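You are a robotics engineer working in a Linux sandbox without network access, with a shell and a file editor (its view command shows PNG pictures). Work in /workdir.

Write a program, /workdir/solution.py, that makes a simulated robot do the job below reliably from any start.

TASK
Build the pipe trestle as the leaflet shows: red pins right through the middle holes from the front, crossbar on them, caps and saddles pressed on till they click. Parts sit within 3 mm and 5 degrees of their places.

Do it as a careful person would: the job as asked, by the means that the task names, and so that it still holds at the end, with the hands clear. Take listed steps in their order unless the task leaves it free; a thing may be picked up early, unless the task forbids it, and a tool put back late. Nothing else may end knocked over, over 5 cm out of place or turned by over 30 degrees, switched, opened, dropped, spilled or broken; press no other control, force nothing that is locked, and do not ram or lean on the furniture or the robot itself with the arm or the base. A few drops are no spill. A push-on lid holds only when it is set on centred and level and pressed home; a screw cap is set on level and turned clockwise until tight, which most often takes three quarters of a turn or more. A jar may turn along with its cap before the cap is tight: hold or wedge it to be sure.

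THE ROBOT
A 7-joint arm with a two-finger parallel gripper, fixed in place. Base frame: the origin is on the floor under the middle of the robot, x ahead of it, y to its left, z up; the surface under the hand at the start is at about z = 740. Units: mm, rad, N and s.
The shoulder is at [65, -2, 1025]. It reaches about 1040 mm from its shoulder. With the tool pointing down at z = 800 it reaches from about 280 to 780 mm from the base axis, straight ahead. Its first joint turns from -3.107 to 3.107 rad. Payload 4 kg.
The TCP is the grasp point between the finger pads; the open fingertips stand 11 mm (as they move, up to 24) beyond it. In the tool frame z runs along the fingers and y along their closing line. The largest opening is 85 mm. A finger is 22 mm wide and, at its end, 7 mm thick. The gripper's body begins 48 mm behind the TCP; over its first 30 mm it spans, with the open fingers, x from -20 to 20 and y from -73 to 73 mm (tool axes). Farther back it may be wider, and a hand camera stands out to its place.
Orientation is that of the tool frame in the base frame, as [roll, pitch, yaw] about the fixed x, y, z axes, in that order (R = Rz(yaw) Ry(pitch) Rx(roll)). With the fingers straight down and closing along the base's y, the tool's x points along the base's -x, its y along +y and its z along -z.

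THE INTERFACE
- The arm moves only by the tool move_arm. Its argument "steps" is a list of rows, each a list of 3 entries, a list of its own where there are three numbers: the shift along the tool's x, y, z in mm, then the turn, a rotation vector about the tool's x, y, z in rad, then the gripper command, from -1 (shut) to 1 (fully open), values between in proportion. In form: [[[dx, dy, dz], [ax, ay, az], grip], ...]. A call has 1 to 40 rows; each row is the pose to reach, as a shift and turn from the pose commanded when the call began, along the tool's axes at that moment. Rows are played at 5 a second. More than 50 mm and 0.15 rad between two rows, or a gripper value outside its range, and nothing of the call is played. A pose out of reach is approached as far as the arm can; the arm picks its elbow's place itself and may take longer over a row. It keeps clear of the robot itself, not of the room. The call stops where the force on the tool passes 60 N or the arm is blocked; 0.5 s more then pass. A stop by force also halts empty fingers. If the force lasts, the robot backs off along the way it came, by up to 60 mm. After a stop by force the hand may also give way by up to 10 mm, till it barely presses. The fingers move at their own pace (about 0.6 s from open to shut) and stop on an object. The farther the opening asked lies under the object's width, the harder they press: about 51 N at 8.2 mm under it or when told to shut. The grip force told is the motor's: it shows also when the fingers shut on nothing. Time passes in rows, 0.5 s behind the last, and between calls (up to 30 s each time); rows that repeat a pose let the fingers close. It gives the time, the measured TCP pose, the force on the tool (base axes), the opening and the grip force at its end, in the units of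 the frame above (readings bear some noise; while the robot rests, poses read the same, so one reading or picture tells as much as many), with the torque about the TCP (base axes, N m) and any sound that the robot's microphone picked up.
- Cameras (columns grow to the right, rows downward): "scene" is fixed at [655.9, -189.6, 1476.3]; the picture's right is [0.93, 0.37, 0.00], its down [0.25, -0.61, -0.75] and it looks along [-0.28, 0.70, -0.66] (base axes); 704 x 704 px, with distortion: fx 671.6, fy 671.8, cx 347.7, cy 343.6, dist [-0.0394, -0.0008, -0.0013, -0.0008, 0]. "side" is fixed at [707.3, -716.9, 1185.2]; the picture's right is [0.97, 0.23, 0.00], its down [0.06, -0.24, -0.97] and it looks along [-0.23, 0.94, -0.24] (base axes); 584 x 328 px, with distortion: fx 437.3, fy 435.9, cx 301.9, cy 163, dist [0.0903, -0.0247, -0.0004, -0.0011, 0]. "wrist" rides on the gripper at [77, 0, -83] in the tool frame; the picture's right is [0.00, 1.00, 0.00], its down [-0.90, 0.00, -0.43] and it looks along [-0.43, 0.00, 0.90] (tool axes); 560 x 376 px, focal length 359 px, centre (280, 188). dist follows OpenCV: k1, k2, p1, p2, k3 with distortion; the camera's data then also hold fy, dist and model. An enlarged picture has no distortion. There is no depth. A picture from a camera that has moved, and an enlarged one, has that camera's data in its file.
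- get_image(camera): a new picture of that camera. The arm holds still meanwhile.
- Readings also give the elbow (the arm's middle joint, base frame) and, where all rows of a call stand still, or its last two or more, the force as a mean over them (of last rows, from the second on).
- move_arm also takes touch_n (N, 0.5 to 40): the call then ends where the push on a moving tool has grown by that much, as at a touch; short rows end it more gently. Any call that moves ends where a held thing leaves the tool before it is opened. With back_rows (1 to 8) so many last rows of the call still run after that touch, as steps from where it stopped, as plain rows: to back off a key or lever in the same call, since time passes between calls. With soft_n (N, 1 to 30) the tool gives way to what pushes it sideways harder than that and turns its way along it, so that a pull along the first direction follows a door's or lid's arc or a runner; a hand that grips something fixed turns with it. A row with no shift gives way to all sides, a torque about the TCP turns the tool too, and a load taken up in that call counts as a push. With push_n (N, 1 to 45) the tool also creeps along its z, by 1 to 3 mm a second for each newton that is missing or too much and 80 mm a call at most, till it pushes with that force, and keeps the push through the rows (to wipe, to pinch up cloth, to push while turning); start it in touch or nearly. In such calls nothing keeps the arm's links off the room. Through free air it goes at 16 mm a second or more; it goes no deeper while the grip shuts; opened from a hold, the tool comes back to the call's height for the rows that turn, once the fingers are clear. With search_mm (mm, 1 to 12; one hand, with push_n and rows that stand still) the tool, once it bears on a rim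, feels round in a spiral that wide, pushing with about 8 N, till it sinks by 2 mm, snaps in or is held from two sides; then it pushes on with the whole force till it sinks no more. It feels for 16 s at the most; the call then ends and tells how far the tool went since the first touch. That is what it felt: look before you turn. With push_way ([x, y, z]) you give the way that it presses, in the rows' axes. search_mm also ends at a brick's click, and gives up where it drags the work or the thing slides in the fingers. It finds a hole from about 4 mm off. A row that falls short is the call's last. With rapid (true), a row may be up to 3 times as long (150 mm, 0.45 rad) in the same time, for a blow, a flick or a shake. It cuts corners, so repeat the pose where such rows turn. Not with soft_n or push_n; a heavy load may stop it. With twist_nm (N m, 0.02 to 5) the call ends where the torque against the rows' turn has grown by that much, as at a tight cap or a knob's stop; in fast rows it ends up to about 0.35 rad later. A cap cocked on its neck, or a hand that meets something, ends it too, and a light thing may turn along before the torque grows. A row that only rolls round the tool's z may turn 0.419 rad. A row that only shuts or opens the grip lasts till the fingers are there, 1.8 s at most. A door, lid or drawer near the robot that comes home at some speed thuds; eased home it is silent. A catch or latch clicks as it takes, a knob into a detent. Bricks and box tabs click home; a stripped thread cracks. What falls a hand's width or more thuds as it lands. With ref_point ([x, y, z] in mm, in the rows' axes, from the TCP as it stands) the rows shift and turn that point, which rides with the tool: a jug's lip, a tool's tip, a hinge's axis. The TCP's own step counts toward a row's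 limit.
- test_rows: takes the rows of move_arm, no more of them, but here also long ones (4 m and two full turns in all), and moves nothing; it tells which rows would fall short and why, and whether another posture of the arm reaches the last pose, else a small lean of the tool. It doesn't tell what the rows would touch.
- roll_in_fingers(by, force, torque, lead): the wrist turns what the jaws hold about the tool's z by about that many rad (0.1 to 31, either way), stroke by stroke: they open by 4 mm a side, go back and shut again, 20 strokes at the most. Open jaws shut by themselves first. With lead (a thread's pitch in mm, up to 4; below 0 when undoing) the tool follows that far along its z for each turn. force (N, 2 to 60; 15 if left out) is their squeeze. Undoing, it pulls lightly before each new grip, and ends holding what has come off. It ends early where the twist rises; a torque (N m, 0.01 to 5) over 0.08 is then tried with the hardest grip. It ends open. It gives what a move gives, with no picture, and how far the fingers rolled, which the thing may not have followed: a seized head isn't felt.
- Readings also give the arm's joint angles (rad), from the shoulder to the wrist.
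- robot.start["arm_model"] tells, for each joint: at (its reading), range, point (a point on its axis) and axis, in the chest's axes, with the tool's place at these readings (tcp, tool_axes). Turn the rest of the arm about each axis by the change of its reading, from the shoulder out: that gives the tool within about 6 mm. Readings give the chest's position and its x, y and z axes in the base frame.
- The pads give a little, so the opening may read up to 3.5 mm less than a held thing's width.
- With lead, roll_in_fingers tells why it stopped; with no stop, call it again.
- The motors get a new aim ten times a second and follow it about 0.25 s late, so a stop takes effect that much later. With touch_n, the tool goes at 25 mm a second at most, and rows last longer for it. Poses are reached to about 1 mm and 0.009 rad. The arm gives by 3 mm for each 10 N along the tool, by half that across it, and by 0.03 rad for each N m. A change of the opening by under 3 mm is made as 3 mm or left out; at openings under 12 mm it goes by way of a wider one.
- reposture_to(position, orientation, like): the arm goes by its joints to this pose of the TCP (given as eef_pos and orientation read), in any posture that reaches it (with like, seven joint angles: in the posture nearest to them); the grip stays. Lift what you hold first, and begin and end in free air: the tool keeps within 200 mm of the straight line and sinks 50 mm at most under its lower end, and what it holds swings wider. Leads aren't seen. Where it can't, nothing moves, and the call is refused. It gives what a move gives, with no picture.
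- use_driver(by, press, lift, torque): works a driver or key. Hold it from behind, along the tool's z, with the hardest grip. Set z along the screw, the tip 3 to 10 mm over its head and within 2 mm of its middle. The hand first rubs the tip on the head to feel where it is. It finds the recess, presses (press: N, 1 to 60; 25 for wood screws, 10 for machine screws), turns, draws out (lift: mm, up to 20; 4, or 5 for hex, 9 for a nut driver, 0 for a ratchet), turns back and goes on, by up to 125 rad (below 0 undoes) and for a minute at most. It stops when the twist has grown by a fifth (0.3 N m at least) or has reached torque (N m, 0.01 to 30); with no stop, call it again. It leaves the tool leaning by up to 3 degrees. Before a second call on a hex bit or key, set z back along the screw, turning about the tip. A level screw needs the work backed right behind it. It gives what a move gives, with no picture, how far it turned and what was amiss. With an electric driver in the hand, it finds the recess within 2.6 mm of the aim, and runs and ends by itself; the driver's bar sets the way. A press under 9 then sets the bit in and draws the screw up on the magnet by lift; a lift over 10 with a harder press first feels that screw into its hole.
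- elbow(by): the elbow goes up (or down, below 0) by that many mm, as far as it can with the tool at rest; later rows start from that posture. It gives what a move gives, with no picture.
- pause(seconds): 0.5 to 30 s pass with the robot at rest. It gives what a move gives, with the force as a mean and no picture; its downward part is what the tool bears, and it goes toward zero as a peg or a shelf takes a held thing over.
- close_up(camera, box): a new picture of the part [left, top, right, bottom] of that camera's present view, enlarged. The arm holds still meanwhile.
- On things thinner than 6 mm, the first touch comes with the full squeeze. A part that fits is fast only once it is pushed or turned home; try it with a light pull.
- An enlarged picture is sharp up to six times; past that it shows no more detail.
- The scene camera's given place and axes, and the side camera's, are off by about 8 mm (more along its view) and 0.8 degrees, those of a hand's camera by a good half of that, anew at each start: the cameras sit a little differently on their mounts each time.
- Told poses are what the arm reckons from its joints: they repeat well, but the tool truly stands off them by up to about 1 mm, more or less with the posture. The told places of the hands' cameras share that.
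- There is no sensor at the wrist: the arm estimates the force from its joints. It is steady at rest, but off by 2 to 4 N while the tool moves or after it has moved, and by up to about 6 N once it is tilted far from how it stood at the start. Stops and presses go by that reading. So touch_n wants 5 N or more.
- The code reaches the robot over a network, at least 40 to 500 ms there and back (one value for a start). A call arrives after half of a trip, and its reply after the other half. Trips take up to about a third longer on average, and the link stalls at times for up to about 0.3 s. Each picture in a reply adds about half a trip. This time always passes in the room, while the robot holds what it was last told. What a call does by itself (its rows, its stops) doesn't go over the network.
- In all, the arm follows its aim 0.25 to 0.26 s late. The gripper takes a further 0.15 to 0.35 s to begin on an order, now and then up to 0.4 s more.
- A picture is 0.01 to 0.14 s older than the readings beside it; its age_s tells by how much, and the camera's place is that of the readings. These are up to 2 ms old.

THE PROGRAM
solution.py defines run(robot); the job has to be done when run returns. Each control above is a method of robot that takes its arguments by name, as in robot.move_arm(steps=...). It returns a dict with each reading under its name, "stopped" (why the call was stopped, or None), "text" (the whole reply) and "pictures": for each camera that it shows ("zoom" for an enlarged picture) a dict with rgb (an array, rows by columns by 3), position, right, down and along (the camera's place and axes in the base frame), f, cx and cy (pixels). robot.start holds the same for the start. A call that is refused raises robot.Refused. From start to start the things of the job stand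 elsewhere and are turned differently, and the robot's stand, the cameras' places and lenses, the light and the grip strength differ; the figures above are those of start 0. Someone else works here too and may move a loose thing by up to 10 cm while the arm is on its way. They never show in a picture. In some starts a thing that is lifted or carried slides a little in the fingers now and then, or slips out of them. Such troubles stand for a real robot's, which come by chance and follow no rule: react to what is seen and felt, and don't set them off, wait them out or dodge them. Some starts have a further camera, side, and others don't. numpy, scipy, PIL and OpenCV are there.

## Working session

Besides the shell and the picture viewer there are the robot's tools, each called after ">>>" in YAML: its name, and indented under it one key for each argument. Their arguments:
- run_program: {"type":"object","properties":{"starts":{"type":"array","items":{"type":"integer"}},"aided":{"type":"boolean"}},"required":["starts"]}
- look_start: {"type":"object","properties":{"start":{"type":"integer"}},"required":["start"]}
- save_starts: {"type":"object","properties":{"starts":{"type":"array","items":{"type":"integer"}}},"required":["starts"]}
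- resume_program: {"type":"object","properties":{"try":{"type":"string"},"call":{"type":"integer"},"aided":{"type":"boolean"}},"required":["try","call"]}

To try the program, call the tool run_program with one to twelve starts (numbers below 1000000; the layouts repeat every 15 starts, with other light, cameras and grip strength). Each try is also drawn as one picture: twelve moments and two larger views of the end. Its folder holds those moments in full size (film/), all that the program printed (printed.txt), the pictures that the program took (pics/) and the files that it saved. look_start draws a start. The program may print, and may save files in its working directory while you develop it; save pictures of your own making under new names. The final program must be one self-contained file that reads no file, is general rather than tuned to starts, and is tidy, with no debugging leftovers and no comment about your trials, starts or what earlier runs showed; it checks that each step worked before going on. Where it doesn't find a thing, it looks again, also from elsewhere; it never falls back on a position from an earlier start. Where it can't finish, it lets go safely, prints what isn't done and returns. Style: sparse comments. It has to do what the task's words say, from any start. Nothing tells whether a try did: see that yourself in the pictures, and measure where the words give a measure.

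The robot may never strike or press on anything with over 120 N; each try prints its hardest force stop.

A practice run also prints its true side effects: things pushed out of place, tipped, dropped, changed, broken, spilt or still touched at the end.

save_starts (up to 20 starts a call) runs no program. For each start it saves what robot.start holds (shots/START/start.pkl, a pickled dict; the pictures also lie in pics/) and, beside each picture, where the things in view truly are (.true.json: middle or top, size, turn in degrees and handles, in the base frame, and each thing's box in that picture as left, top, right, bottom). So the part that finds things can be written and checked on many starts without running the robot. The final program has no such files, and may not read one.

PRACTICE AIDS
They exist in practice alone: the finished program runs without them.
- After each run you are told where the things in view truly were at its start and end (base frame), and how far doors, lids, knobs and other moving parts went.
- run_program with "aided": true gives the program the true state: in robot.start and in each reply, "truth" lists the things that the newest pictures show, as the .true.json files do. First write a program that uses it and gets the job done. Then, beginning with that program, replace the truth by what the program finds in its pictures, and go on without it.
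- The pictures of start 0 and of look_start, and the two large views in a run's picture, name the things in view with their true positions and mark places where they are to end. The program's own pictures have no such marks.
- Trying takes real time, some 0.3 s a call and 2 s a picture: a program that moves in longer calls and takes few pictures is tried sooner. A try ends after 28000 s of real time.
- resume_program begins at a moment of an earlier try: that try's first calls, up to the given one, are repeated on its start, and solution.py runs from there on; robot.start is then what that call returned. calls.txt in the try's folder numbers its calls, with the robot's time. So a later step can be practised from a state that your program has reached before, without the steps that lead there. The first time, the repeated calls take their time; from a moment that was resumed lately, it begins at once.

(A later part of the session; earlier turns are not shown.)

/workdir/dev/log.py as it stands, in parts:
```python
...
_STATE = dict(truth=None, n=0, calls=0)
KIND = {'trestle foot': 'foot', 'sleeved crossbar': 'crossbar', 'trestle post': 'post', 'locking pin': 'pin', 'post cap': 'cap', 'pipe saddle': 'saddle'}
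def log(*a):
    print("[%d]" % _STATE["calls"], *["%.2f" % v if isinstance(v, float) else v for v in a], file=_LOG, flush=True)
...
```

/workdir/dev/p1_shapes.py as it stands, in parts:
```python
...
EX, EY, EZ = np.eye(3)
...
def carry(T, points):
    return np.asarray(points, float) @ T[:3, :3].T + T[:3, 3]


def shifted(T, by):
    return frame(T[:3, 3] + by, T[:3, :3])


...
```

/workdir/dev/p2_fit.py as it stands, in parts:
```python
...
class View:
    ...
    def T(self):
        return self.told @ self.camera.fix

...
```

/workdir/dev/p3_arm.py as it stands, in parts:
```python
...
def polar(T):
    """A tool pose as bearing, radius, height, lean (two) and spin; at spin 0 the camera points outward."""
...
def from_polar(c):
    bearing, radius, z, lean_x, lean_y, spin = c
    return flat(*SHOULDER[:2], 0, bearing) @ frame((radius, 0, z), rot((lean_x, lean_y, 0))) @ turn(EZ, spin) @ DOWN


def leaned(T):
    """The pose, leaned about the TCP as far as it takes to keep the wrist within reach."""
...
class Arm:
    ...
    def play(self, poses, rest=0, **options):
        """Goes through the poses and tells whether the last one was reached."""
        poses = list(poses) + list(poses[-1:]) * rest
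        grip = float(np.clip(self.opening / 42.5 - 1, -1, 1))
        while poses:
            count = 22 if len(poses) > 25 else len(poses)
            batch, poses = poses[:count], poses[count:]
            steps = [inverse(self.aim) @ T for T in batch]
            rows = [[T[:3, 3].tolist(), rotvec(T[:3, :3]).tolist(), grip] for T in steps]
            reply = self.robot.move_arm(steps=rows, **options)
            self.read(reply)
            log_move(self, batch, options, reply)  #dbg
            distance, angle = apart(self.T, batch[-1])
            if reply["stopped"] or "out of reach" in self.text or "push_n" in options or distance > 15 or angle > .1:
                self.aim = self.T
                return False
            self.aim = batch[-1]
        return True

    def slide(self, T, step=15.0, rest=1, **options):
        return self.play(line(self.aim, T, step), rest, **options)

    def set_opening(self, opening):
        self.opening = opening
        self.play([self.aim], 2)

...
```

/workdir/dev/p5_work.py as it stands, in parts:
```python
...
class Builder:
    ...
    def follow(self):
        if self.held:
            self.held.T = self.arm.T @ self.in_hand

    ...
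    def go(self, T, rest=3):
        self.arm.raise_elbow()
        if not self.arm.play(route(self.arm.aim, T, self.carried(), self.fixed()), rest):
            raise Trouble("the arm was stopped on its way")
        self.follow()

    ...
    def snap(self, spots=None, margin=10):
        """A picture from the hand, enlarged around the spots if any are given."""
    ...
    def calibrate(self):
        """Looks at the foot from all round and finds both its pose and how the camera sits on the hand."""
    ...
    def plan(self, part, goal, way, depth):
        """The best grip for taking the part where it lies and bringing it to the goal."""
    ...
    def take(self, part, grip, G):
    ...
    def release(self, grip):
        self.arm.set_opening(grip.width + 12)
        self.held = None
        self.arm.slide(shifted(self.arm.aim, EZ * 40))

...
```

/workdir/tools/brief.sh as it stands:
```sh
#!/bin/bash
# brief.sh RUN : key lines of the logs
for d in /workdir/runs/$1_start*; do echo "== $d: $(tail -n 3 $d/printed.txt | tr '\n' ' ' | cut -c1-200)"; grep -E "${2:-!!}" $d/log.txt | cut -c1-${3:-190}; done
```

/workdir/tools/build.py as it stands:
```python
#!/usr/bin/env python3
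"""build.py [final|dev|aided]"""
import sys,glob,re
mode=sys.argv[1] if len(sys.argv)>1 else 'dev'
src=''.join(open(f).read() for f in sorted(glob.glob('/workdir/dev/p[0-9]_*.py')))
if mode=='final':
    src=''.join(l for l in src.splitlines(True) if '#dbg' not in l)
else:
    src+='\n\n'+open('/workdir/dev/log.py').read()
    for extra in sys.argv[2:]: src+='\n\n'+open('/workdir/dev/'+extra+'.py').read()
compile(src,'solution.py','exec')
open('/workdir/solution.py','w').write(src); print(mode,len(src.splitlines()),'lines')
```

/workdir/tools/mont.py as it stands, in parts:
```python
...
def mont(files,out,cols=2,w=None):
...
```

```bash
cd /workdir && tail -n 6 runs/009_start0/log.txt | cut -c1-420; echo; tail -n 4 runs/009_start9/log.txt | cut -c1-420; echo; grep -E "hold|left|off goal|heard|fit#(19|20)" runs/009_start8/log.txt | cut -c1-150 | head -30; for s in 7 9 1 4 0; do echo $s; grep "hold free" runs/009_start$s/log.txt | cut -c1-100; done
```

```text
[49]   mv t=87 3 [190.5 669.2 899. ] err [-0.4  0.5 -0.2] [ 1.  1. -1.] F [ 1. -1.  0.] w 30.00 j3,7 0.17 -0.05   
[50]   mv t=89 4 [190.9 669.2 928.7] err [-0.   0.5 -0.5] [ 2. -0. -1.] F [ 0. -0. -1.] w 30.00 j3,7 0.17 -0.06   
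[51]   mv t=94 25 [380.4 368.7 923.3] err [-0.4  0.3  0.1] [-4. -2.  2.] F [-0. -2. -0.] w 30.00 j3,7 0.34 0.19   
[52] fit#8 foot (503.4 414.6 767.0) yaw -130.4 tilt 0.0 sc 0.73 sh 0.27 true [503.0, 413.0, 767.0] -131.0
[53]   mv t=96 12 [339.1 313.7 968.9] err [-99.2 -24.4  -0.1] [ 3. -4. -0.] F [ 0. -0. -1.] w 0.00 j3,7 0.36 0.15  stopped in row 4: the held thing left the tool; the commanded pose is now the measured one stopped in row 4: the held thing left the tool; the commanded pose is now the measured one
[53] cpu 1.16

[185] off goal saddle [0.36 0.03 1.1 ] [-0.59 -0.   -0.34]
[185] plan saddle tilt 18.00 cost 2.81 spins -0.93 -0.46
[186]   mv t=342 22 [749.  281.1 827.8] err [ -0.6   1.1 -15.9] [ 9. -2.  2.] F [0. 1. 0.] w 48.70 j3,7 0.42 -0.99   
[186] cpu 3.86

[38] hold free post shift [0.11 0.3  0.08] turn [-0.52  0.16  0.13] sc 0.88
[38] hold firm post shift [-0.04 -0.03  0.  ] turn [-0.   -0.    0.04] sc 0.66
[40] left post [-0.02 -0.74  0.02] force [-0.1  0.5 -1.5]
[44] off goal post [ 0.14  0.12 -0.16] [ 0.04 -0.17 -0.03]
[58] hold free post shift [-0.09 -0.34  0.18] turn [ 0.23  0.18 -0.03] sc 0.84
[58] hold firm post shift [-0.16 -0.2  -0.  ] turn [ 0.   -0.   -0.16] sc 0.77
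[61] left post [-0.66 -0.04  0.12] force [-1.6 -0.1  5.4]
[65] off goal post [-0.41 -3.04  5.49] [ 0.15  0.06 -0.13]
[76] hold free pin shift [-1.75  0.43  6.82] turn [ -0.07 -11.06   0.12] sc 0.69
[76] hold firm pin shift [-0.36 -0.01  0.  ] turn [0.   0.   0.09] sc 0.73
[78] left pin [ 0.03 -1.27 -0.07] force [-0.3 -5.4  2.8]
[82] off goal pin [ 0.01 -0.48 -0.18] [-0.    0.   -0.22]
[93] fit#19 pin (555.1 235.6 840.3) yaw 5.7 tilt 11.0 sc 0.68 sh 0.79 true [554.0, 237.0, 847.0] 6.0
[93] hold free pin shift [-1.65  0.53  6.63] turn [ -0.04 -10.74   0.04] sc 0.68
[93] fit#20 pin (554.4 237.1 847.0) yaw 5.7 tilt 0.2 sc 0.79 sh 0.81 true [554.0, 237.0, 847.0] 6.0
[93] hold firm pin shift [-0.16 -0.05 -0.  ] turn [-0.    0.   -0.03] sc 0.79
[95] left pin [-4.02 35.74 -0.36] force [0.7 1.7 0.2]
[99] off goal pin [-0.92 -0.3  -0.  ] [-0.   -0.    0.66]
[116] hold free crossbar shift [ 0.53 -0.21 -0.43] turn [-0.01 -0.78  0.16] sc 0.74
[116] hold firm crossbar shift [ 0.8  -0.15  0.  ] turn [0.   0.   0.03] sc 0.71
[119] left crossbar [ -0.53  -0.85 -68.3 ] force [-1.3  1.2 -3.9]
[123] off goal crossbar [-0.47 -1.38  0.62] [-0.38 -0.09 -0.08]
[135] hold free cap shift [ 5.31 -0.16 -4.19] turn [ 0.09 -8.32 -0.09] sc 0.66
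[135] hold firm cap shift [ 0.19 -0.23  0.  ] turn [ 0.    0.   -0.02] sc 0.59
[140] left cap [ -0.5   -1.2  -20.71] force [-2.3 -0.5  4.4]
[147] off goal cap [ 1.29 -1.48  2.27] [ 0.04 -0.01  0.03]
[163] hold free cap shift [-0.63 -0.01  0.99] turn [-0.04 -0.59  0.15] sc 0.66
[163] hold firm cap shift [ 0.3  -0.24 -0.  ] turn [-0.   -0.    0.04] sc 0.66
[165] left cap [  0.63  -0.34 -12.5 ] force [-0.4  1.   2.4]
[172] off goal cap [-0.3   3.13  7.67] [-0.09 -0.03  0.13]
7
[36] hold free post shift [-0.46 -0.05  0.61] turn [-0.03  0.    0.01] sc 0.88
[55] hold free post shift [-0.14 -0.18  0.1 ] turn [ 0.2  -0.08 -0.07] sc 0.85
[75] hold free pin shift [-0.58 -0.04  0.89] turn [-0.    0.35 -0.05] sc 1.00
[97] hold free pin shift [-1.14 -0.24  6.09] turn [-0.03 -8.21 -0.02] sc 0.64
[121] hold free crossbar shift [1.28 0.23 0.62] turn [ 0.03  1.35 -0.22] sc 0.63
[141] hold free cap shift [-0.28 -0.07  0.24] turn [-0.03 -0.01 -0.01] sc 0.73
[163] hold free cap shift [-0.26 -0.07  0.47] turn [-0.02  0.09  0.  ] sc 0.73
[185] hold free saddle shift [-0.98 -0.07  1.28] turn [-0.06 -0.27 -0.08] sc 0.98
[209] hold free saddle shift [-0.55 -0.08  1.26] turn [-0.01 -0.31  0.1 ] sc 0.98
9
[36] hold free post shift [ 0.33  0.49 -0.13] turn [-0.28  0.01  0.39] sc 0.83
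[53] hold free post shift [ 0.11  0.18 -0.25] turn [ 0.06 -0.03  0.13] sc 0.82
[72] hold free pin shift [-2.19  0.64  5.59] turn [ 0.01 -5.64  0.12] sc 0.66
[91] hold free pin shift [-1.34  0.13  3.97] turn [-0.01 -2.74 -0.07] sc 0.88
[112] hold free crossbar shift [-0.55  0.3   0.71] turn [ 0.03 -0.76 -0.08] sc 0.67
[133] hold free cap shift [-1.1   0.03  1.38] turn [ 0.01 -1.9  -0.02] sc 0.46
[155] hold free cap shift [ 0.22  0.32 -0.05] turn [ 0.04  0.35 -0.03] sc 0.68
[174] hold free saddle shift [-0.17  0.34  0.76] turn [-0.05 -0.21  0.12] sc 0.97
1
[36] hold free post shift [ 0.05 -0.15 -0.23] turn [ 0.27 -0.04 -0.23] sc 0.85
[54] hold free post shift [ 0.06  0.32 -0.56] turn [-0.2  -0.09 -0.14] sc 0.84
4
[36] hold free post shift [-0.22 -0.52  0.25] turn [-0.29  0.1   0.28] sc 0.89
[53] hold free post shift [-0.22 -0.46  0.09] turn [-0.38  0.04  0.31] sc 0.87
0
[36] hold free post shift [-0.13 -0.16  0.25] turn [ 0.37  0.05 -0.09] sc 0.86
```

```bash
cd /workdir && sed -n '/^\[58\]/,/^\[65\]/p;/^\[84\]/,/^\[99\]/p' runs/009_start8/log.txt | cut -c1-210; python3 -c "
import sys;sys.path.insert(0,'tools');from mont import mont;import glob
mont([f'runs/009_start8/fit{i:03d}.jpg' for i in (10,11,18,20,21)]+[f'runs/009_start9/fit{i:03d}.jpg' for i in (14,15,19,30,41)]+[f'runs/009_start7/fit{i:03d}.jpg' for i in (14,19)],'/tmp/a.png',4,480)"
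```

```text
[58] fit#9 post (544.2 310.5 894.2) yaw 95.9 tilt 0.2 sc 0.84 sh 0.68 true [544.0, 310.0, 895.0] 96.0
[58] hold free post shift [-0.09 -0.34  0.18] turn [ 0.23  0.18 -0.03] sc 0.84
[58] fit#10 post (544.1 310.3 894.4) yaw 96.1 tilt 0.1 sc 0.77 sh 0.67 true [544.0, 310.0, 895.0] 96.0
[58] hold firm post shift [-0.16 -0.2  -0.  ] turn [ 0.   -0.   -0.16] sc 0.77
[59]   mv t=107 4 [544.2 309.9 956.4] err [ 0.8  1.7 -0.2] [-2. -0.  6.] F [-1.  2. -1.] w 29.90 j3,7 0.16 -0.39   
[60]   mv t=108 4 [543.8 308.5 956.6] err [ 1.1  1.7 -0.2] [-1. -1.  3.] F [-1.  1. -1.] w 29.90 j3,7 0.16 -0.40   
[61]   mv t=113 18 [543.9 308.8 910.5] err [0.5 0.6 3.9] [-3. -1. -1.] F [-2. -0.  5.] w 29.90 j3,7 0.18 -0.38 {'touch_n': 8}  
[61] left post [-0.66 -0.04  0.12] force [-1.6 -0.1  5.4]
[62]   mv t=115 3 [543.8 308.8 910.5] err [0.4 0.6 3.9] [-3. -1. -3.] F [-0.  1.  1.] w 41.50 j3,7 0.18 -0.38   
[63]   mv t=116 4 [544.1 308.  946.5] err [ 0.7 -0.2 -0.1] [-3. -1. -3.] F [-1.  1. -1.] w 41.50 j3,7 0.18 -0.39   
[64]   mv t=118 5 [544.1 308.3 977.3] err [ 0.3 -0.1  0.3] [-3. -1. -3.] F [-1.  1. -0.] w 41.50 j3,7 0.18 -0.39   
[65] fit#11 post (546.9 308.4 842.5) yaw 95.6 tilt 0.2 sc 0.70 sh 0.61 true [542.0, 309.0, 837.0] 96.0
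[84] fit#17 pin (516.0 23.3 755.0) yaw -47.9 tilt 0.0 sc 0.93 sh 1.00 true [515.0, 23.0, 755.0] -48.0
[85]   mv t=155 1 [492.2   2.3 815.2] err [-0.4  0.1  0.4] [ 0. -3. -3.] F [1. 1. 2.] w 42.30 j3,7 0.10 0.81   
[86]   mv t=157 3 [492.3   2.4 772.7] err [-0.3  0.2 -0.1] [ 0.  0. -3.] F [0. 0. 1.] w 42.30 j3,7 0.08 0.82 {'touch_n': 10}  
[87]   mv t=158 4 [492.6   2.4 773.2] err [-0.   0.2  0.4] [ 0. -3. -3.] F [0. 1. 1.] w 42.30 j3,7 0.08 0.82   
[88]   mv t=160 3 [492.5   2.4 773.1] err [-0.1  0.2  0.3] [ 0. -3. -3.] F [0. 1. 2.] w 17.70 j3,7 0.08 0.82   
[89]   mv t=161 4 [492.6   2.1 803.1] err [-0.  -0.1  0.3] [ 0. -3. -3.] F [-1.  1. -0.] w 17.70 j3,7 0.09 0.81   
[90]   mv t=166 21 [549.7 284.5 976.9] err [ 0.1  0.8 -0.1] [ 0. -2. -0.] F [-1.  0.  0.] w 17.70 j3,7 -0.15 1.08   
[91] fit#18 post (547.1 309.1 837.0) yaw 95.5 tilt 0.0 sc 0.41 sh 0.59 true [542.0, 309.0, 837.0] 96.0
[92]   mv t=169 11 [557.5 206.  865.2] err [0.1 0.4 0.1] [-4. -2. -0.] F [ 0. -1.  2.] w 17.70 j3,7 -0.12 1.20   
[93] fit#19 pin (555.1 235.6 840.3) yaw 5.7 tilt 11.0 sc 0.68 sh 0.79 true [554.0, 237.0, 847.0] 6.0
[93] hold free pin shift [-1.65  0.53  6.63] turn [ -0.04 -10.74   0.04] sc 0.68
[93] fit#20 pin (554.4 237.1 847.0) yaw 5.7 tilt 0.2 sc 0.79 sh 0.81 true [554.0, 237.0, 847.0] 6.0
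[93] hold firm pin shift [-0.16 -0.05 -0.  ] turn [-0.    0.   -0.03] sc 0.79
[94]   mv t=170 4 [556.6 217.9 865.1] err [ 0.3  0.2 -0. ] [-4. -2. -2.] F [-0.  0.  1.] w 17.70 j3,7 -0.13 1.18   
[95]   mv t=173 19 [555.3 230.9 865.5] err [  4.3 -39.6   0.4] [-9. -4. -7.] F [1. 2. 0.] w 17.70 j3,7 -0.12 1.15 {'touch_n': 8} stopped in row 8: the force on the tool changed by as much as was asked; the comm
[95] left pin [-4.02 35.74 -0.36] force [0.7 1.7 0.2]
[96]   mv t=174 3 [555.3 230.6 865.5] err [ 0.  -0.3  0. ] [11.  6. -0.] F [1. 2. 0.] w 30.40 j3,7 -0.13 1.16   
[97]   mv t=176 4 [555.8 230.3 905.5] err [ 0.5 -0.6  0. ] [12.  5. -0.] F [-0.  1.  0.] w 30.40 j3,7 -0.14 1.16   
[98]   mv t=177 5 [551.1 266.8 922.5] err [ 0.3 -0.7  0.3] [11.  6. -0.] F [-0. -0.  1.] w 30.40 j3,7 -0.14 1.10   
[99] fit#21 pin (547.0 297.2 847.0) yaw 6.4 tilt 0.0 sc 0.57 sh 0.19 true [562.0, 228.0, 749.0] 2.0
```

View /tmp/a.png

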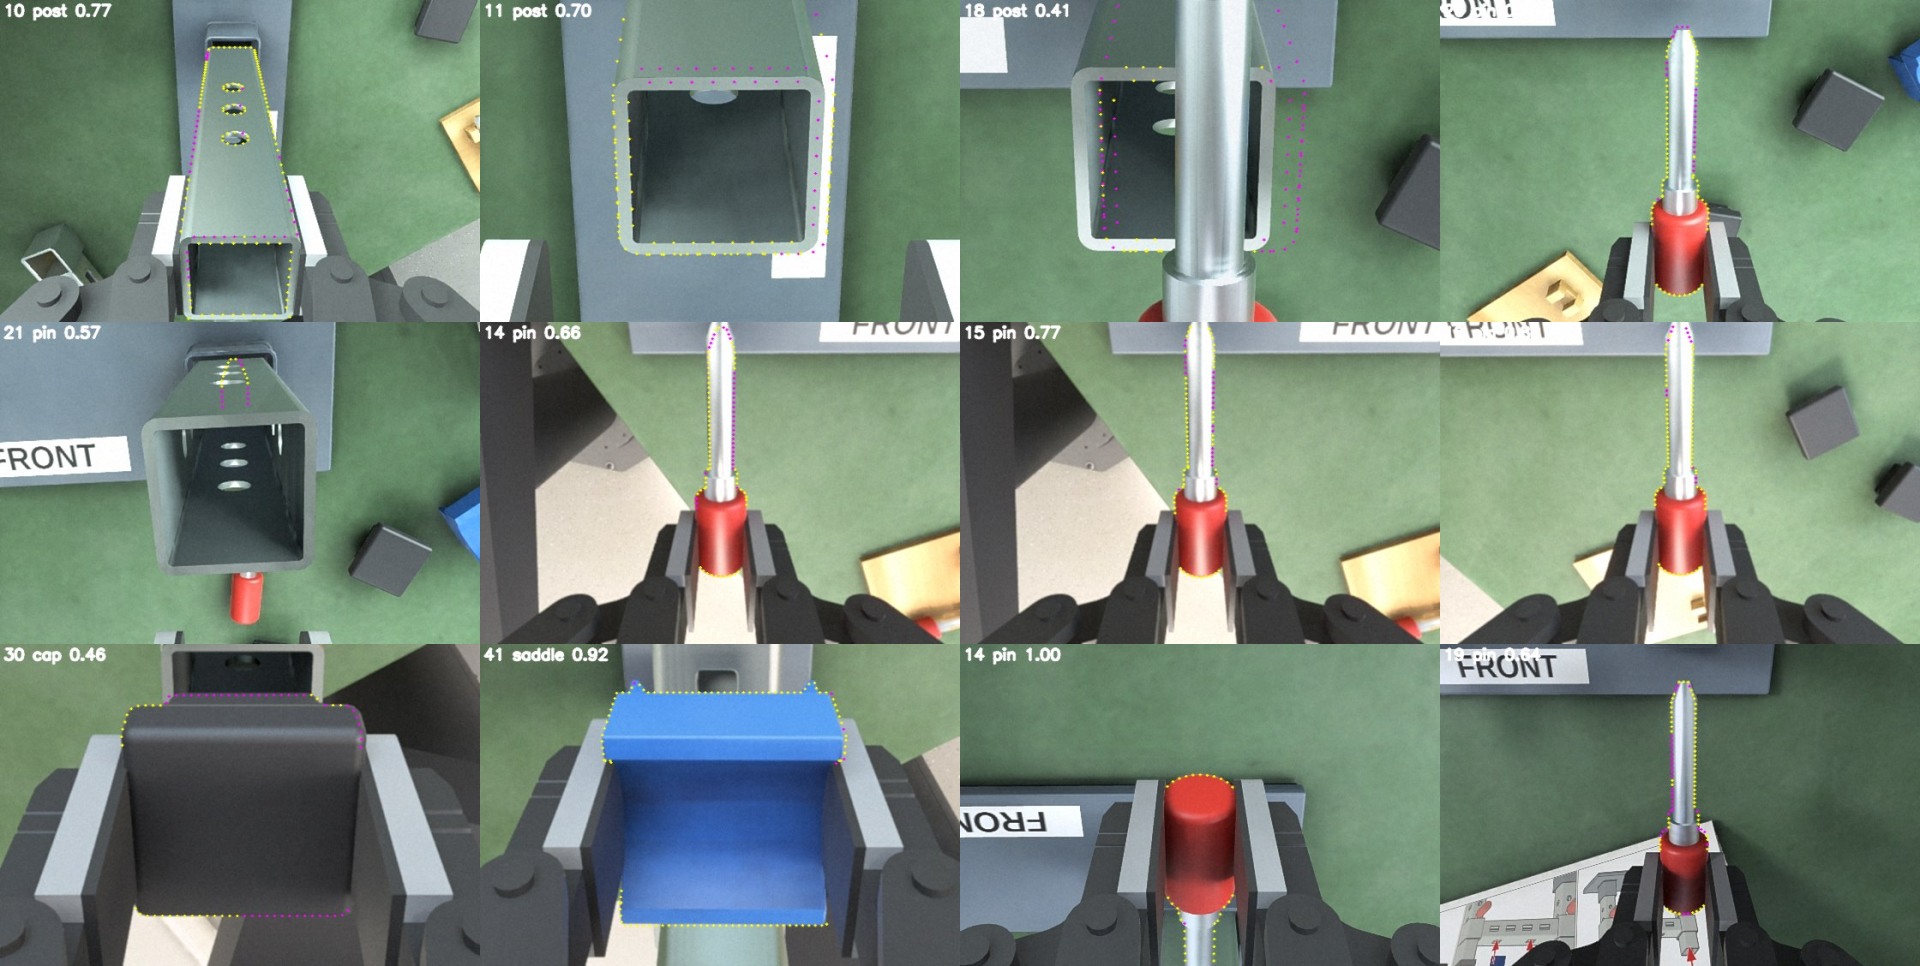

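```bash
cd /workdir && cat > dev/sliptest.py <<'E'
def _build(self):
    self.survey(); self.calibrate(); arm = self.arm; saved = []
    order = ["pin", "cap", "post", "crossbar", "saddle", "pin", "cap", "post"]
    for kind in order:
        try:
            part = min((t for t in self.things if t.kind == kind and not t.placed), key=lambda t: np.linalg.norm(t.middle - self.foot.middle))
            part.placed = True
            grip, G, S = self.plan(part, part.T, -EZ, 10)
            self.take(part, grip, G)
            home = shifted(arm.aim, -EZ * 30)
            log("!! took", kind)
            def rec():
                self.follow()
                view = self.snap(carry(part.T, part.shape.corners), 8)
                tr = [t for t in _STATE["truth"] if KIND.get(t["name"]) == kind]
                t = min(tr, key=lambda t: np.linalg.norm(part.middle - t["centre"])) if tr else None
                if t: log("!!   ", (arm.T[:3, :3].T @ (t["centre"] - part.middle)).round(0), t.get("size"), "w", arm.width)
                saved.append(dict(kind=kind, rgb=view.rgb.astype(np.uint8), f=view.f, cx=view.centre[0] + .5, cy=view.centre[1] + .5, T=arm.T, fix=self.camera.fix, in_hand=self.in_hand, width=arm.width, truth=t))
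            rec()
            c = polar(arm.aim); b = polar(self.foot.T)[0]
            for k, (db, r) in enumerate(((0, 450), (-.5, 450), (0, 500))):
                self.go(from_polar((b + db, r, 1100 if kind == "post" else 990, 0, 0, c[5])))
                rec()
            self.go(shifted(home, EZ * 30)); arm.slide(home, 5, touch_n=8); self.release(grip)
        except Trouble as e:
            log("!! trouble", kind, e, arm.text.splitlines()[0][:80], arm.width)
            if self.held: self.things.remove(self.held)
            self.held = None; arm.set_opening(60); arm.slide(leaned(shifted(arm.aim, EZ * 40)))
    pickle.dump(saved, open("held.pkl", "wb"))
Builder.build = _build
E
sed -i 's/or distance > 15 or angle > .1:/or (rest and (distance > 15 or angle > .1)):/' dev/p3_arm.py
python3 tools/build.py dev aided sliptest
```

```text
dev 937 lines
```

>>> run_program:
  starts: [0,18,22,25,33,37,40,44]
  aided: true

```text
start 0: the program ran to its end; ended at 274 s after 149 calls; force stops 0; side effects: none; picture: runs/010_start0/film.png
truly, at the start (base frame, mm): trestle foot middle [503.0, 413.0, 767.0], turned -131.0 degrees; sleeved crossbar middle [372.0, 602.0, 758.0], turned -73.0 degrees; trestle post middle [349.0, 409.0, 825.0], turned -137.0 degrees; locking pin middle [552.0, 274.0, 755.0], turned -59.0 degrees; trestle post middle [191.0, 669.0, 825.0], turned -108.0 degrees; locking pin middle [582.0, 223.0, 755.0], turned -59.0 degrees; post cap middle [592.0, 366.0, 750.0], turned -29.0 degrees; pipe saddle middle [667.0, 394.0, 755.0], turned -46.0 degrees; post cap middle [674.0, 313.0, 750.0], turned 116.0 degrees; pipe saddle middle [756.0, 399.0, 755.0], turned -146.0 degrees
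truly, at the end (base frame, mm): trestle foot middle [503.0, 413.0, 767.0], turned -131.0 degrees; sleeved crossbar middle [372.0, 602.0, 758.0], turned -73.0 degrees; trestle post middle [350.0, 409.0, 825.0], turned -137.0 degrees; locking pin middle [553.0, 275.0, 755.0], turned -58.0 degrees; trestle post middle [192.0, 671.0, 825.0], turned -108.0 degrees; locking pin middle [583.0, 223.0, 755.0], turned -59.0 degrees; post cap middle [625.0, 423.0, 750.0], turned -98.0 degrees; pipe saddle middle [667.0, 394.0, 755.0], turned -46.0 degrees; post cap middle [755.0, 289.0, 750.0], turned 6.0 degrees; pipe saddle middle [756.0, 399.0, 755.0], turned -146.0 degrees
truly, parts that move: brown sample box lid flap turns from 90 (shut) to 0 (open) degrees: 0 at the start, 0 to 0 on the way, 0 at the end; brown sample box left lid wing turns from 90 (shut) to 0 (open) degrees: 0 at the start, 0 to 0 on the way, 0 at the end; brown sample box lid turns from 90 (shut) to 0 (open) degrees: 0 at the start, 0 to 0 on the way, 0 at the end; brown sample box right lid wing turns from 90 (shut) to 0 (open) degrees: 0 at the start, 0 to 0 on the way, 0 at the end

start 18: the program ran to its end; ended at 323 s after 149 calls; force stops 0; side effects: none; picture: runs/010_start18/film.png
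truly, at the start (base frame, mm): trestle foot middle [552.0, 112.0, 767.0], turned -114.0 degrees; sleeved crossbar middle [375.0, 335.0, 758.0], turned -80.0 degrees; trestle post middle [374.0, -17.0, 825.0], turned -109.0 degrees; locking pin middle [404.0, -174.0, 755.0], turned -100.0 degrees; trestle post middle [575.0, 333.0, 825.0], turned 66.0 degrees; locking pin middle [393.0, -233.0, 755.0], turned -100.0 degrees; post cap middle [548.0, -172.0, 750.0], turned -78.0 degrees; pipe saddle middle [649.0, -168.0, 755.0], turned 179.0 degrees; post cap middle [605.0, -249.0, 750.0], turned -72.0 degrees; pipe saddle middle [689.0, -230.0, 755.0], turned -86.0 degrees; pin rest middle [395.0, -203.0, 748.0], turned -100.0 degrees; leaflet middle [814.0, 35.0, 873.0], turned -81.0 degrees
truly, at the end (base frame, mm): trestle foot middle [552.0, 112.0, 767.0], turned -114.0 degrees; sleeved crossbar middle [376.0, 334.0, 758.0], turned -80.0 degrees; trestle post middle [373.0, -17.0, 825.0], turned -109.0 degrees; locking pin middle [403.0, -174.0, 755.0], turned -100.0 degrees; trestle post middle [575.0, 334.0, 825.0], turned 66.0 degrees; locking pin middle [393.0, -233.0, 755.0], turned -100.0 degrees; post cap middle [549.0, -172.0, 750.0], turned -78.0 degrees; pipe saddle middle [648.0, -168.0, 755.0], turned 179.0 degrees; post cap middle [605.0, -249.0, 750.0], turned -71.0 degrees; pipe saddle middle [689.0, -230.0, 755.0], turned -86.0 degrees; leaflet middle [814.0, 35.0, 873.0], turned -81.0 degrees
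truly, parts that move: brown sample box lid flap turns from 90 (shut) to 0 (open) degrees: 0 at the start, 0 to 0 on the way, 0 at the end; brown sample box right lid wing turns from 90 (shut) to 0 (open) degrees: 0 at the start, 0 to 0 on the way, 0 at the end

start 22: the program ran to its end; ended at 316 s after 167 calls; force stops 0; side effects: none; picture: runs/010_start22/film.png
truly, at the start (base frame, mm): trestle foot middle [548.0, 97.0, 767.0], turned 67.0 degrees; sleeved crossbar middle [400.0, 275.0, 758.0], turned -86.0 degrees; trestle post middle [363.0, 107.0, 825.0], turned -19.0 degrees; locking pin middle [402.0, -196.0, 755.0], turned -90.0 degrees; trestle post middle [504.0, 296.0, 825.0], turned 148.0 degrees; locking pin middle [402.0, -256.0, 755.0], turned -90.0 degrees; post cap middle [489.0, -240.0, 750.0], turned -118.0 degrees; pipe saddle middle [594.0, -191.0, 755.0], turned -77.0 degrees; post cap middle [471.0, -336.0, 750.0], turned -98.0 degrees; pipe saddle middle [633.0, -321.0, 755.0], turned -97.0 degrees
truly, at the end (base frame, mm): trestle foot middle [548.0, 97.0, 767.0], turned 67.0 degrees; sleeved crossbar middle [400.0, 275.0, 758.0], turned -86.0 degrees; trestle post middle [362.0, 107.0, 825.0], turned -18.0 degrees; locking pin middle [403.0, -196.0, 755.0], turned -90.0 degrees; trestle post middle [504.0, 296.0, 825.0], turned 149.0 degrees; locking pin middle [402.0, -256.0, 755.0], turned -90.0 degrees; post cap middle [489.0, -240.0, 750.0], turned -117.0 degrees; pipe saddle middle [594.0, -191.0, 755.0], turned -77.0 degrees; post cap middle [471.0, -336.0, 750.0], turned -98.0 degrees; pipe saddle middle [633.0, -321.0, 755.0], turned -97.0 degrees
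truly, parts that move: brown sample box lid flap turns from 90 (shut) to 0 (open) degrees: 0 at the start, 0 to 0 on the way, 0 at the end; brown sample box lid turns from 90 (shut) to 0 (open) degrees: 0 at the start, 0 to 0 on the way, 0 at the end; brown sample box left lid wing turns from 90 (shut) to 0 (open) degrees: 0 at the start, 0 to 0 on the way, 0 at the end

start 25: the program ran to its end; ended at 292 s after 147 calls; force stops 0; side effects: none; picture: runs/010_start25/film.png
truly, at the start (base frame, mm): trestle foot middle [512.0, -19.0, 767.0], turned -90.0 degrees; sleeved crossbar middle [359.0, -70.0, 758.0], turned 118.0 degrees; trestle post middle [568.0, 202.0, 825.0], turned -13.0 degrees; locking pin middle [415.0, -251.0, 755.0], turned -102.0 degrees; trestle post middle [612.0, 270.0, 825.0], turned 151.0 degrees; locking pin middle [403.0, -309.0, 755.0], turned -102.0 degrees; post cap middle [513.0, -293.0, 750.0], turned 118.0 degrees; pipe saddle middle [543.0, -217.0, 755.0], turned -66.0 degrees; post cap middle [459.0, -387.0, 750.0], turned -104.0 degrees; pipe saddle middle [700.0, -355.0, 755.0], turned 34.0 degrees
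truly, at the end (base frame, mm): trestle foot middle [512.0, -19.0, 767.0], turned -90.0 degrees; sleeved crossbar middle [359.0, -69.0, 758.0], turned 118.0 degrees; trestle post middle [567.0, 203.0, 825.0], turned -13.0 degrees; locking pin middle [417.0, -251.0, 755.0], turned -102.0 degrees; trestle post middle [612.0, 269.0, 825.0], turned 151.0 degrees; locking pin middle [403.0, -309.0, 755.0], turned -102.0 degrees; post cap middle [514.0, -294.0, 750.0], turned 118.0 degrees; pipe saddle middle [581.0, -266.0, 755.0], turned -68.0 degrees; post cap middle [459.0, -386.0, 750.0], turned -104.0 degrees; pipe saddle middle [700.0, -355.0, 755.0], turned 34.0 degrees; leaflet middle [751.0, -63.0, 873.0], turned -97.0 degrees
truly, parts that move: brown sample box lid flap turns from 90 (shut) to 0 (open) degrees: 0 at the start, 0 to 0 on the way, 0 at the end; brown sample box lid turns from 90 (shut) to 0 (open) degrees: 0 at the start, 0 to 0 on the way, 0 at the end; brown sample box left lid wing turns from 90 (shut) to 0 (open) degrees: 0 at the start, 0 to 0 on the way, 0 at the end

start 33: the program ran to its end; ended at 289 s after 149 calls; force stops 0; side effects: none; picture: runs/010_start33/film.png
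truly, at the start (base frame, mm): trestle foot middle [552.0, 112.0, 767.0], turned -114.0 degrees; sleeved crossbar middle [375.0, 334.0, 758.0], turned -80.0 degrees; trestle post middle [374.0, -17.0, 825.0], turned -109.0 degrees; locking pin middle [404.0, -174.0, 755.0], turned -100.0 degrees; trestle post middle [575.0, 333.0, 825.0], turned 66.0 degrees; locking pin middle [393.0, -233.0, 755.0], turned -100.0 degrees; post cap middle [548.0, -172.0, 750.0], turned -78.0 degrees; pipe saddle middle [649.0, -168.0, 755.0], turned 179.0 degrees; post cap middle [605.0, -249.0, 750.0], turned -72.0 degrees; pipe saddle middle [689.0, -230.0, 755.0], turned -86.0 degrees
truly, at the end (base frame, mm): trestle foot middle [552.0, 112.0, 767.0], turned -114.0 degrees; sleeved crossbar middle [375.0, 335.0, 758.0], turned -81.0 degrees; trestle post middle [374.0, -17.0, 825.0], turned -109.0 degrees; locking pin middle [404.0, -174.0, 755.0], turned -100.0 degrees; trestle post middle [575.0, 334.0, 825.0], turned 66.0 degrees; locking pin middle [393.0, -233.0, 755.0], turned -100.0 degrees; post cap middle [571.0, -112.0, 750.0], turned -85.0 degrees; pipe saddle middle [649.0, -168.0, 755.0], turned 179.0 degrees; post cap middle [605.0, -249.0, 750.0], turned -72.0 degrees; pipe saddle middle [689.0, -230.0, 755.0], turned -86.0 degrees; leaflet middle [814.0, 34.0, 873.0], turned -81.0 degrees
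truly, parts that move: brown sample box lid flap turns from 90 (shut) to 0 (open) degrees: 0 at the start, 0 to 0 on the way, 0 at the end; brown sample box right lid wing turns from 90 (shut) to 0 (open) degrees: 0 at the start, 0 to 0 on the way, 0 at the end

start 37: the program ran to its end; ended at 275 s after 140 calls; force stops 0; side effects: none; picture: runs/010_start37/film.png
truly, at the start (base frame, mm): trestle foot middle [548.0, 97.0, 767.0], turned 67.0 degrees; sleeved crossbar middle [400.0, 275.0, 758.0], turned -86.0 degrees; trestle post middle [363.0, 107.0, 825.0], turned -19.0 degrees; locking pin middle [402.0, -196.0, 755.0], turned -90.0 degrees; trestle post middle [504.0, 296.0, 825.0], turned 148.0 degrees; locking pin middle [402.0, -256.0, 755.0], turned -90.0 degrees; post cap middle [489.0, -240.0, 750.0], turned -118.0 degrees; pipe saddle middle [594.0, -191.0, 755.0], turned -77.0 degrees; post cap middle [471.0, -336.0, 750.0], turned -98.0 degrees; pipe saddle middle [633.0, -321.0, 755.0], turned -97.0 degrees; pin rest middle [399.0, -226.0, 748.0], turned -90.0 degrees
truly, at the end (base frame, mm): trestle foot middle [548.0, 97.0, 767.0], turned 66.0 degrees; sleeved crossbar middle [400.0, 274.0, 758.0], turned -87.0 degrees; trestle post middle [363.0, 106.0, 825.0], turned -19.0 degrees; locking pin middle [403.0, -197.0, 755.0], turned -90.0 degrees; trestle post middle [497.0, 226.0, 782.0], turned 154.0 degrees; locking pin middle [402.0, -256.0, 755.0], turned -90.0 degrees; post cap middle [528.0, -294.0, 750.0], turned -118.0 degrees; pipe saddle middle [594.0, -192.0, 755.0], turned -76.0 degrees; post cap middle [470.0, -301.0, 755.0], turned -63.0 degrees; pipe saddle middle [633.0, -321.0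, 755.0], turned -97.0 degrees
truly, parts that move: brown sample box lid flap turns from 90 (shut) to 0 (open) degrees: 0 at the start, 0 to 0 on the way, 0 at the end; brown sample box lid turns from 90 (shut) to 0 (open) degrees: 0 at the start, 0 to 0 on the way, 0 at the end; brown sample box left lid wing turns from 90 (shut) to 0 (open) degrees: 0 at the start, 0 to 0 on the way, 0 at the end

start 40: the program ran to its end; ended at 319 s after 168 calls; force stops 0; side effects: none; picture: runs/010_start40/film.png
truly, at the start (base frame, mm): trestle foot middle [512.0, -19.0, 767.0], turned -90.0 degrees; sleeved crossbar middle [359.0, -70.0, 758.0], turned 118.0 degrees; trestle post middle [568.0, 202.0, 825.0], turned -13.0 degrees; locking pin middle [415.0, -251.0, 755.0], turned -102.0 degrees; trestle post middle [612.0, 270.0, 825.0], turned 151.0 degrees; locking pin middle [403.0, -309.0, 755.0], turned -102.0 degrees; post cap middle [513.0, -293.0, 750.0], turned 118.0 degrees; pipe saddle middle [543.0, -217.0, 755.0], turned -66.0 degrees; post cap middle [459.0, -387.0, 750.0], turned -104.0 degrees; pipe saddle middle [700.0, -355.0, 755.0], turned 34.0 degrees; leaflet middle [751.0, -63.0, 873.0], turned -97.0 degrees
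truly, at the end (base frame, mm): trestle foot middle [512.0, -19.0, 767.0], turned -90.0 degrees; sleeved crossbar middle [359.0, -70.0, 758.0], turned 118.0 degrees; trestle post middle [567.0, 203.0, 825.0], turned -13.0 degrees; locking pin middle [415.0, -251.0, 755.0], turned -102.0 degrees; trestle post middle [612.0, 270.0, 825.0], turned 151.0 degrees; locking pin middle [403.0, -310.0, 755.0], turned -102.0 degrees; post cap middle [513.0, -293.0, 750.0], turned 118.0 degrees; pipe saddle middle [543.0, -217.0, 755.0], turned -65.0 degrees; post cap middle [459.0, -387.0, 750.0], turned -104.0 degrees; pipe saddle middle [700.0, -355.0, 755.0], turned 34.0 degrees; leaflet middle [751.0, -63.0, 873.0], turned -97.0 degrees
truly, parts that move: brown sample box lid flap turns from 90 (shut) to 0 (open) degrees: 0 at the start, 0 to 0 on the way, 0 at the end; brown sample box lid turns from 90 (shut) to 0 (open) degrees: 0 at the start, 0 to 0 on the way, 0 at the end; brown sample box right lid wing turns from 90 (shut) to 0 (open) degrees: 0 at the start, 0 to 0 on the way, 0 at the end

start 44: the program ran to its end; ended at 316 s after 145 calls; force stops 0; side effects: none; picture: runs/010_start44/film.png
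truly, at the start (base frame, mm): trestle foot middle [482.0, -4.0, 767.0], turned 84.0 degrees; sleeved crossbar middle [352.0, 208.0, 758.0], turned -104.0 degrees; trestle post middle [584.0, -154.0, 825.0], turned 88.0 degrees; locking pin middle [363.0, -282.0, 755.0], turned -84.0 degrees; trestle post middle [602.0, -40.0, 825.0], turned -133.0 degrees; locking pin middle [368.0, -342.0, 755.0], turned -84.0 degrees; post cap middle [518.0, -252.0, 750.0], turned -102.0 degrees; pipe saddle middle [589.0, -265.0, 755.0], turned -116.0 degrees; post cap middle [500.0, -368.0, 750.0], turned -92.0 degrees; pipe saddle middle [676.0, -367.0, 755.0], turned -157.0 degrees; pin rest middle [362.0, -313.0, 748.0], turned -85.0 degrees; nut carton middle [460.0, -545.0, 749.0], turned -3.0 degrees; washer carton middle [570.0, -545.0, 749.0], turned -3.0 degrees
truly, at the end (base frame, mm): trestle foot middle [482.0, -4.0, 767.0], turned 84.0 degrees; sleeved crossbar middle [353.0, 208.0, 758.0], turned -104.0 degrees; trestle post middle [583.0, -155.0, 825.0], turned 88.0 degrees; locking pin middle [363.0, -282.0, 755.0], turned -84.0 degrees; trestle post middle [603.0, -41.0, 825.0], turned -133.0 degrees; locking pin middle [368.0, -342.0, 755.0], turned -85.0 degrees; post cap middle [518.0, -252.0, 750.0], turned -102.0 degrees; pipe saddle middle [589.0, -265.0, 755.0], turned -116.0 degrees; post cap middle [500.0, -368.0, 750.0], turned -92.0 degrees; pipe saddle middle [676.0, -367.0, 755.0], turned -157.0 degrees; leaflet middle [793.0, -29.0, 873.0], turned -107.0 degrees; pin rest middle [362.0, -313.0, 748.0], turned -85.0 degrees; washer carton middle [570.0, -545.0, 749.0], turned -3.0 degrees
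truly, parts that move: brown sample box lid flap turns from 90 (shut) to 0 (open) degrees: 0 at the start, 0 to 0 on the way, 0 at the end; brown sample box lid turns from 90 (shut) to 0 (open) degrees: 0 at the start, 0 to 0 on the way, 0 at the end; brown sample box right lid wing turns from 90 (shut) to 0 (open) degrees: 0 at the start, 0 to 0 on the way, 0 at the end
```

```bash
cd /workdir
for d in runs/010_start*; do echo "== $d"; grep '!!' $d/log.txt | sed -E 's/^\[[0-9]+\] !! +//; s/ \[[0-9., ]+\] w / w/; s/\. +/ /g; s/\.\]/]/; s/-0/0/g; s/\[ +/[/' | tr '\n' ';' | sed 's/took/\n/g' | cut -c1-230; echo; done
```

```text
== runs/010_start0

 pin;[0 1 0] w17.70;[0 0 0] w17.70;[0 1 2] w17.70;[0 0 1] w17.70;
 cap;[0 1 0] w34.00;trouble cap the arm was stopped on its way time_s: 95.1 14.80;
 post;[0 1 -1] w30.00;[0 0 0] w30.00;[0 1 3] w30.00;[0 0 4] w30.00;
 crossbar;[-1 1 -1] w30.00;[0 0 0] w30.00;[0 0 0] w30.00;[0 0 0] w30.00;
 saddle;[0 0 1] w36.90;[0 0 0] w36.90;[0 0 0] w36.90;[0 0 0] w36.90;trouble pin no grip suits the pin time_s: 201.8 48.80;
 cap;[0 0 0] w34.00;trouble cap the arm was stopped on its way time_s: 228.7 0.00;
 post;[1 0 0] w30.00;[0 0 1] w30.00;[0 0 0] w30.00;[0 0 2] w30.00;

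== runs/010_start18

 pin;[0 0 0] w17.60;[0 0 0] w17.60;[0 -1 0] w17.60;[0 0 0] w17.60;
 cap;[0 0 0] w33.80;[0 0 0] w33.80;[0 0 2] w33.80;[0 0 2] w33.80;
 post;[0 0 23] w29.90;trouble post the arm was stopped on its way time_s: 149.3 0.00;
 crossbar;[1 0 0] w29.90;[1 0 0] w29.90;[1 0 1] w29.90;[0 0 -1] w29.90;
 saddle;[-1 -1 0] w36.70;[0 0 0] w36.70;[0 0 0] w36.70;[0 0 0] w36.70;trouble pin no grip suits the pin time_s: 236.9 49.00;
 cap;[0 1 1] w33.80;[0 0 0] w33.80;[0 0 0] w33.80;[0 0 0] w33.80;
 post;[0 0 0] w29.90;[0 0 0] w29.90;[0 0 0] w29.90;[0 0 0] w29.90;

== runs/010_start22

 pin;[-1 0 0] w17.60;[-1 -1 0] w17.60;[-1 0 1] w17.60;[0 0 0] w17.60;
 cap;[0 0 0] w34.00;[0 0 0] w34.00;[0 -1 0] w34.00;[0 -1 0] w34.00;
 post;[0 -1 0] w30.00;[0 0 -1] w30.00;[0 -1 0] w30.00;[-1 0 0] w30.00;
 crossbar;[1 0 0] w30.00;[1 0 0] w30.00;[1 0 0] w30.00;[1 0 1] w30.00;
 saddle;[-1 -1 1] w36.70;[-1 0 1] w36.70;[0 0 0] w36.70;[-1 0 0] w36.70;trouble pin no grip suits the pin time_s: 237.0 48.90;
 cap;[-1 -1 0] w34.00;[-1 0 0] w34.00;[-1 0 0] w34.00;[-1 0 0] w34.00;
 post;[0 0 0] w30.00;[0 -1 0] w30.00;[-1 -1 0] w30.00;[0 0 0] w30.00;

== runs/010_start25

 pin;[0 -1 0] w17.70;[0 0 -1] w17.70;[1 0 0] w17.70;[0 0 -1] w17.70;
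 cap;[0 0 0] w34.00;[0 0 0] w34.00;[0 0 0] w34.00;[0 0 0] w34.00;
 post;[0 0 0] w30.00;[0 -1 0] w30.00;[0 0 0] w30.00;[0 0 0] w30.00;
 crossbar;[0 -1 0] w30.00;[0 0 0] w30.00;[0 0 3] w30.00;[0 0 3] w30.00;trouble saddle the saddle is not where it was time_s: 209.1 41.60;trouble pin no grip suits the pin time_s: 212.3 60.80;
 cap;[1 0 0] w34.00;[1 0 0] w34.00;[1 -1 0] w34.00;[1 0 0] w34.00;
 post;[1 0 -1] w30.00;[0 0 0] w30.00;[0 0 0] w30.00;[0 1 0] w30.00;

== runs/010_start33

 pin;[-1 0 0] w17.50;[-1 0 1] w17.50;[-1 0 0] w17.50;[0 0 0] w17.50;trouble cap the cap is not where it was time_s: 89.4 30.00;
 post;[-1 0 0] w30.00;[0 -1 0] w30.00;[0 0 -1] w30.00;[0 -1 0] w30.00;
 crossbar;[2 -1 1] w30.00;[2 -1 1] w30.00;[2 0 1] w30.00;[2 0 1] w30.00;
 saddle;[0 -1 1] w36.90;[0 0 0] w36.90;[0 0 0] w36.90;[-1 0 0] w36.90;trouble pin no grip suits the pin time_s: 208.0 48.60;
 cap;[0 0 0] w33.80;[0 -1 0] w33.80;[0 0 0] w33.80;[0 0 0] w33.80;
 post;[0 -1 0] w30.00;[0 0 0] w30.00;[0 0 0] w30.00;[0 -1 0] w30.00;

== runs/010_start37

 pin;[0 0 0] w17.60;[0 0 1] w17.60;[0 0 2] w17.60;[0 -1 2] w17.60;trouble cap the cap is not where it was time_s: 89.8 30.00;
 post;[0 0 0] w30.00;[1 0 0] w30.00;[1 0 0] w30.00;[0 0 0] w30.00;
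 crossbar;[0 0 0] w30.00;[1 0 0] w30.00;[0 1 4] w30.00;[-1 0 4] w30.00;
 saddle;[0 0 0] w36.80;[0 0 0] w36.80;[-1 0 0] w36.80;[0 0 0] w36.80;trouble pin no grip suits the pin time_s: 214.9 49.10;
 cap;[0 0 1] w34.10;trouble cap the arm was stopped on its way time_s: 238.6 0.00;
 post;[0 0 0] w30.00;[0 0 0] w30.00;[0 -1 0] w30.00;[0 -1 0] w30.00;trouble post the arm was stopped on its way time_s: 271.5 0.00;

== runs/010_start40

 pin;[0 0 0] w17.60;[0 0 0] w17.60;[-1 1 0] w17.60;[-1 0 0] w17.60;
 cap;[0 0 0] w34.00;[0 0 0] w34.00;[0 -1 0] w34.00;[0 -1 0] w34.00;
 post;[0 1 1] w30.00;[0 0 0] w30.00;[-1 0 0] w30.00;[0 1 0] w30.00;
 crossbar;[0 -1 -1] w30.00;[1 0 0] w30.00;[1 0 0] w30.00;[1 0 0] w30.00;
 saddle;[0 -1 0] w36.80;[0 0 0] w36.80;[0 -1 0] w36.80;[-1 0 0] w36.80;trouble pin no grip suits the pin time_s: 240.0 48.70;
 cap;[0 -1 0] w34.00;[0 0 1] w34.00;[0 0 0] w34.00;[0 0 0] w34.00;
 post;[0 0 0] w30.00;[0 0 -1] w30.00;[0 0 0] w30.00;[0 0 0] w30.00;

== runs/010_start44

 pin;[0 -1 0] w17.60;[0 0 0] w17.60;[0 0 0] w17.60;[0 0 0] w17.60;
 cap;[0 0 1] w34.00;[0 0 0] w34.00;[0 0 0] w34.00;[0 0 0] w34.00;
 post;[0 0 0] w30.10;[0 0 0] w30.10;[0 1 0] w30.10;[0 0 0] w30.10;
 crossbar;[1 0 0] w30.10;[0 0 0] w30.10;[1 0 -1] w30.10;[0 0 0] w30.10;trouble saddle no grip suits the saddle time_s: 225.3 42.50;trouble pin no grip suits the pin time_s: 228.8 60.50;
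 cap;[0 0 0] w34.00;[0 0 0] w34.00;[0 -1 0] w34.00;[0 0 0] w34.00;
 post;[0 0 0] w30.10;[0 0 0] w30.10;[1 0 0] w30.10;[1 0 0] w30.10;
```

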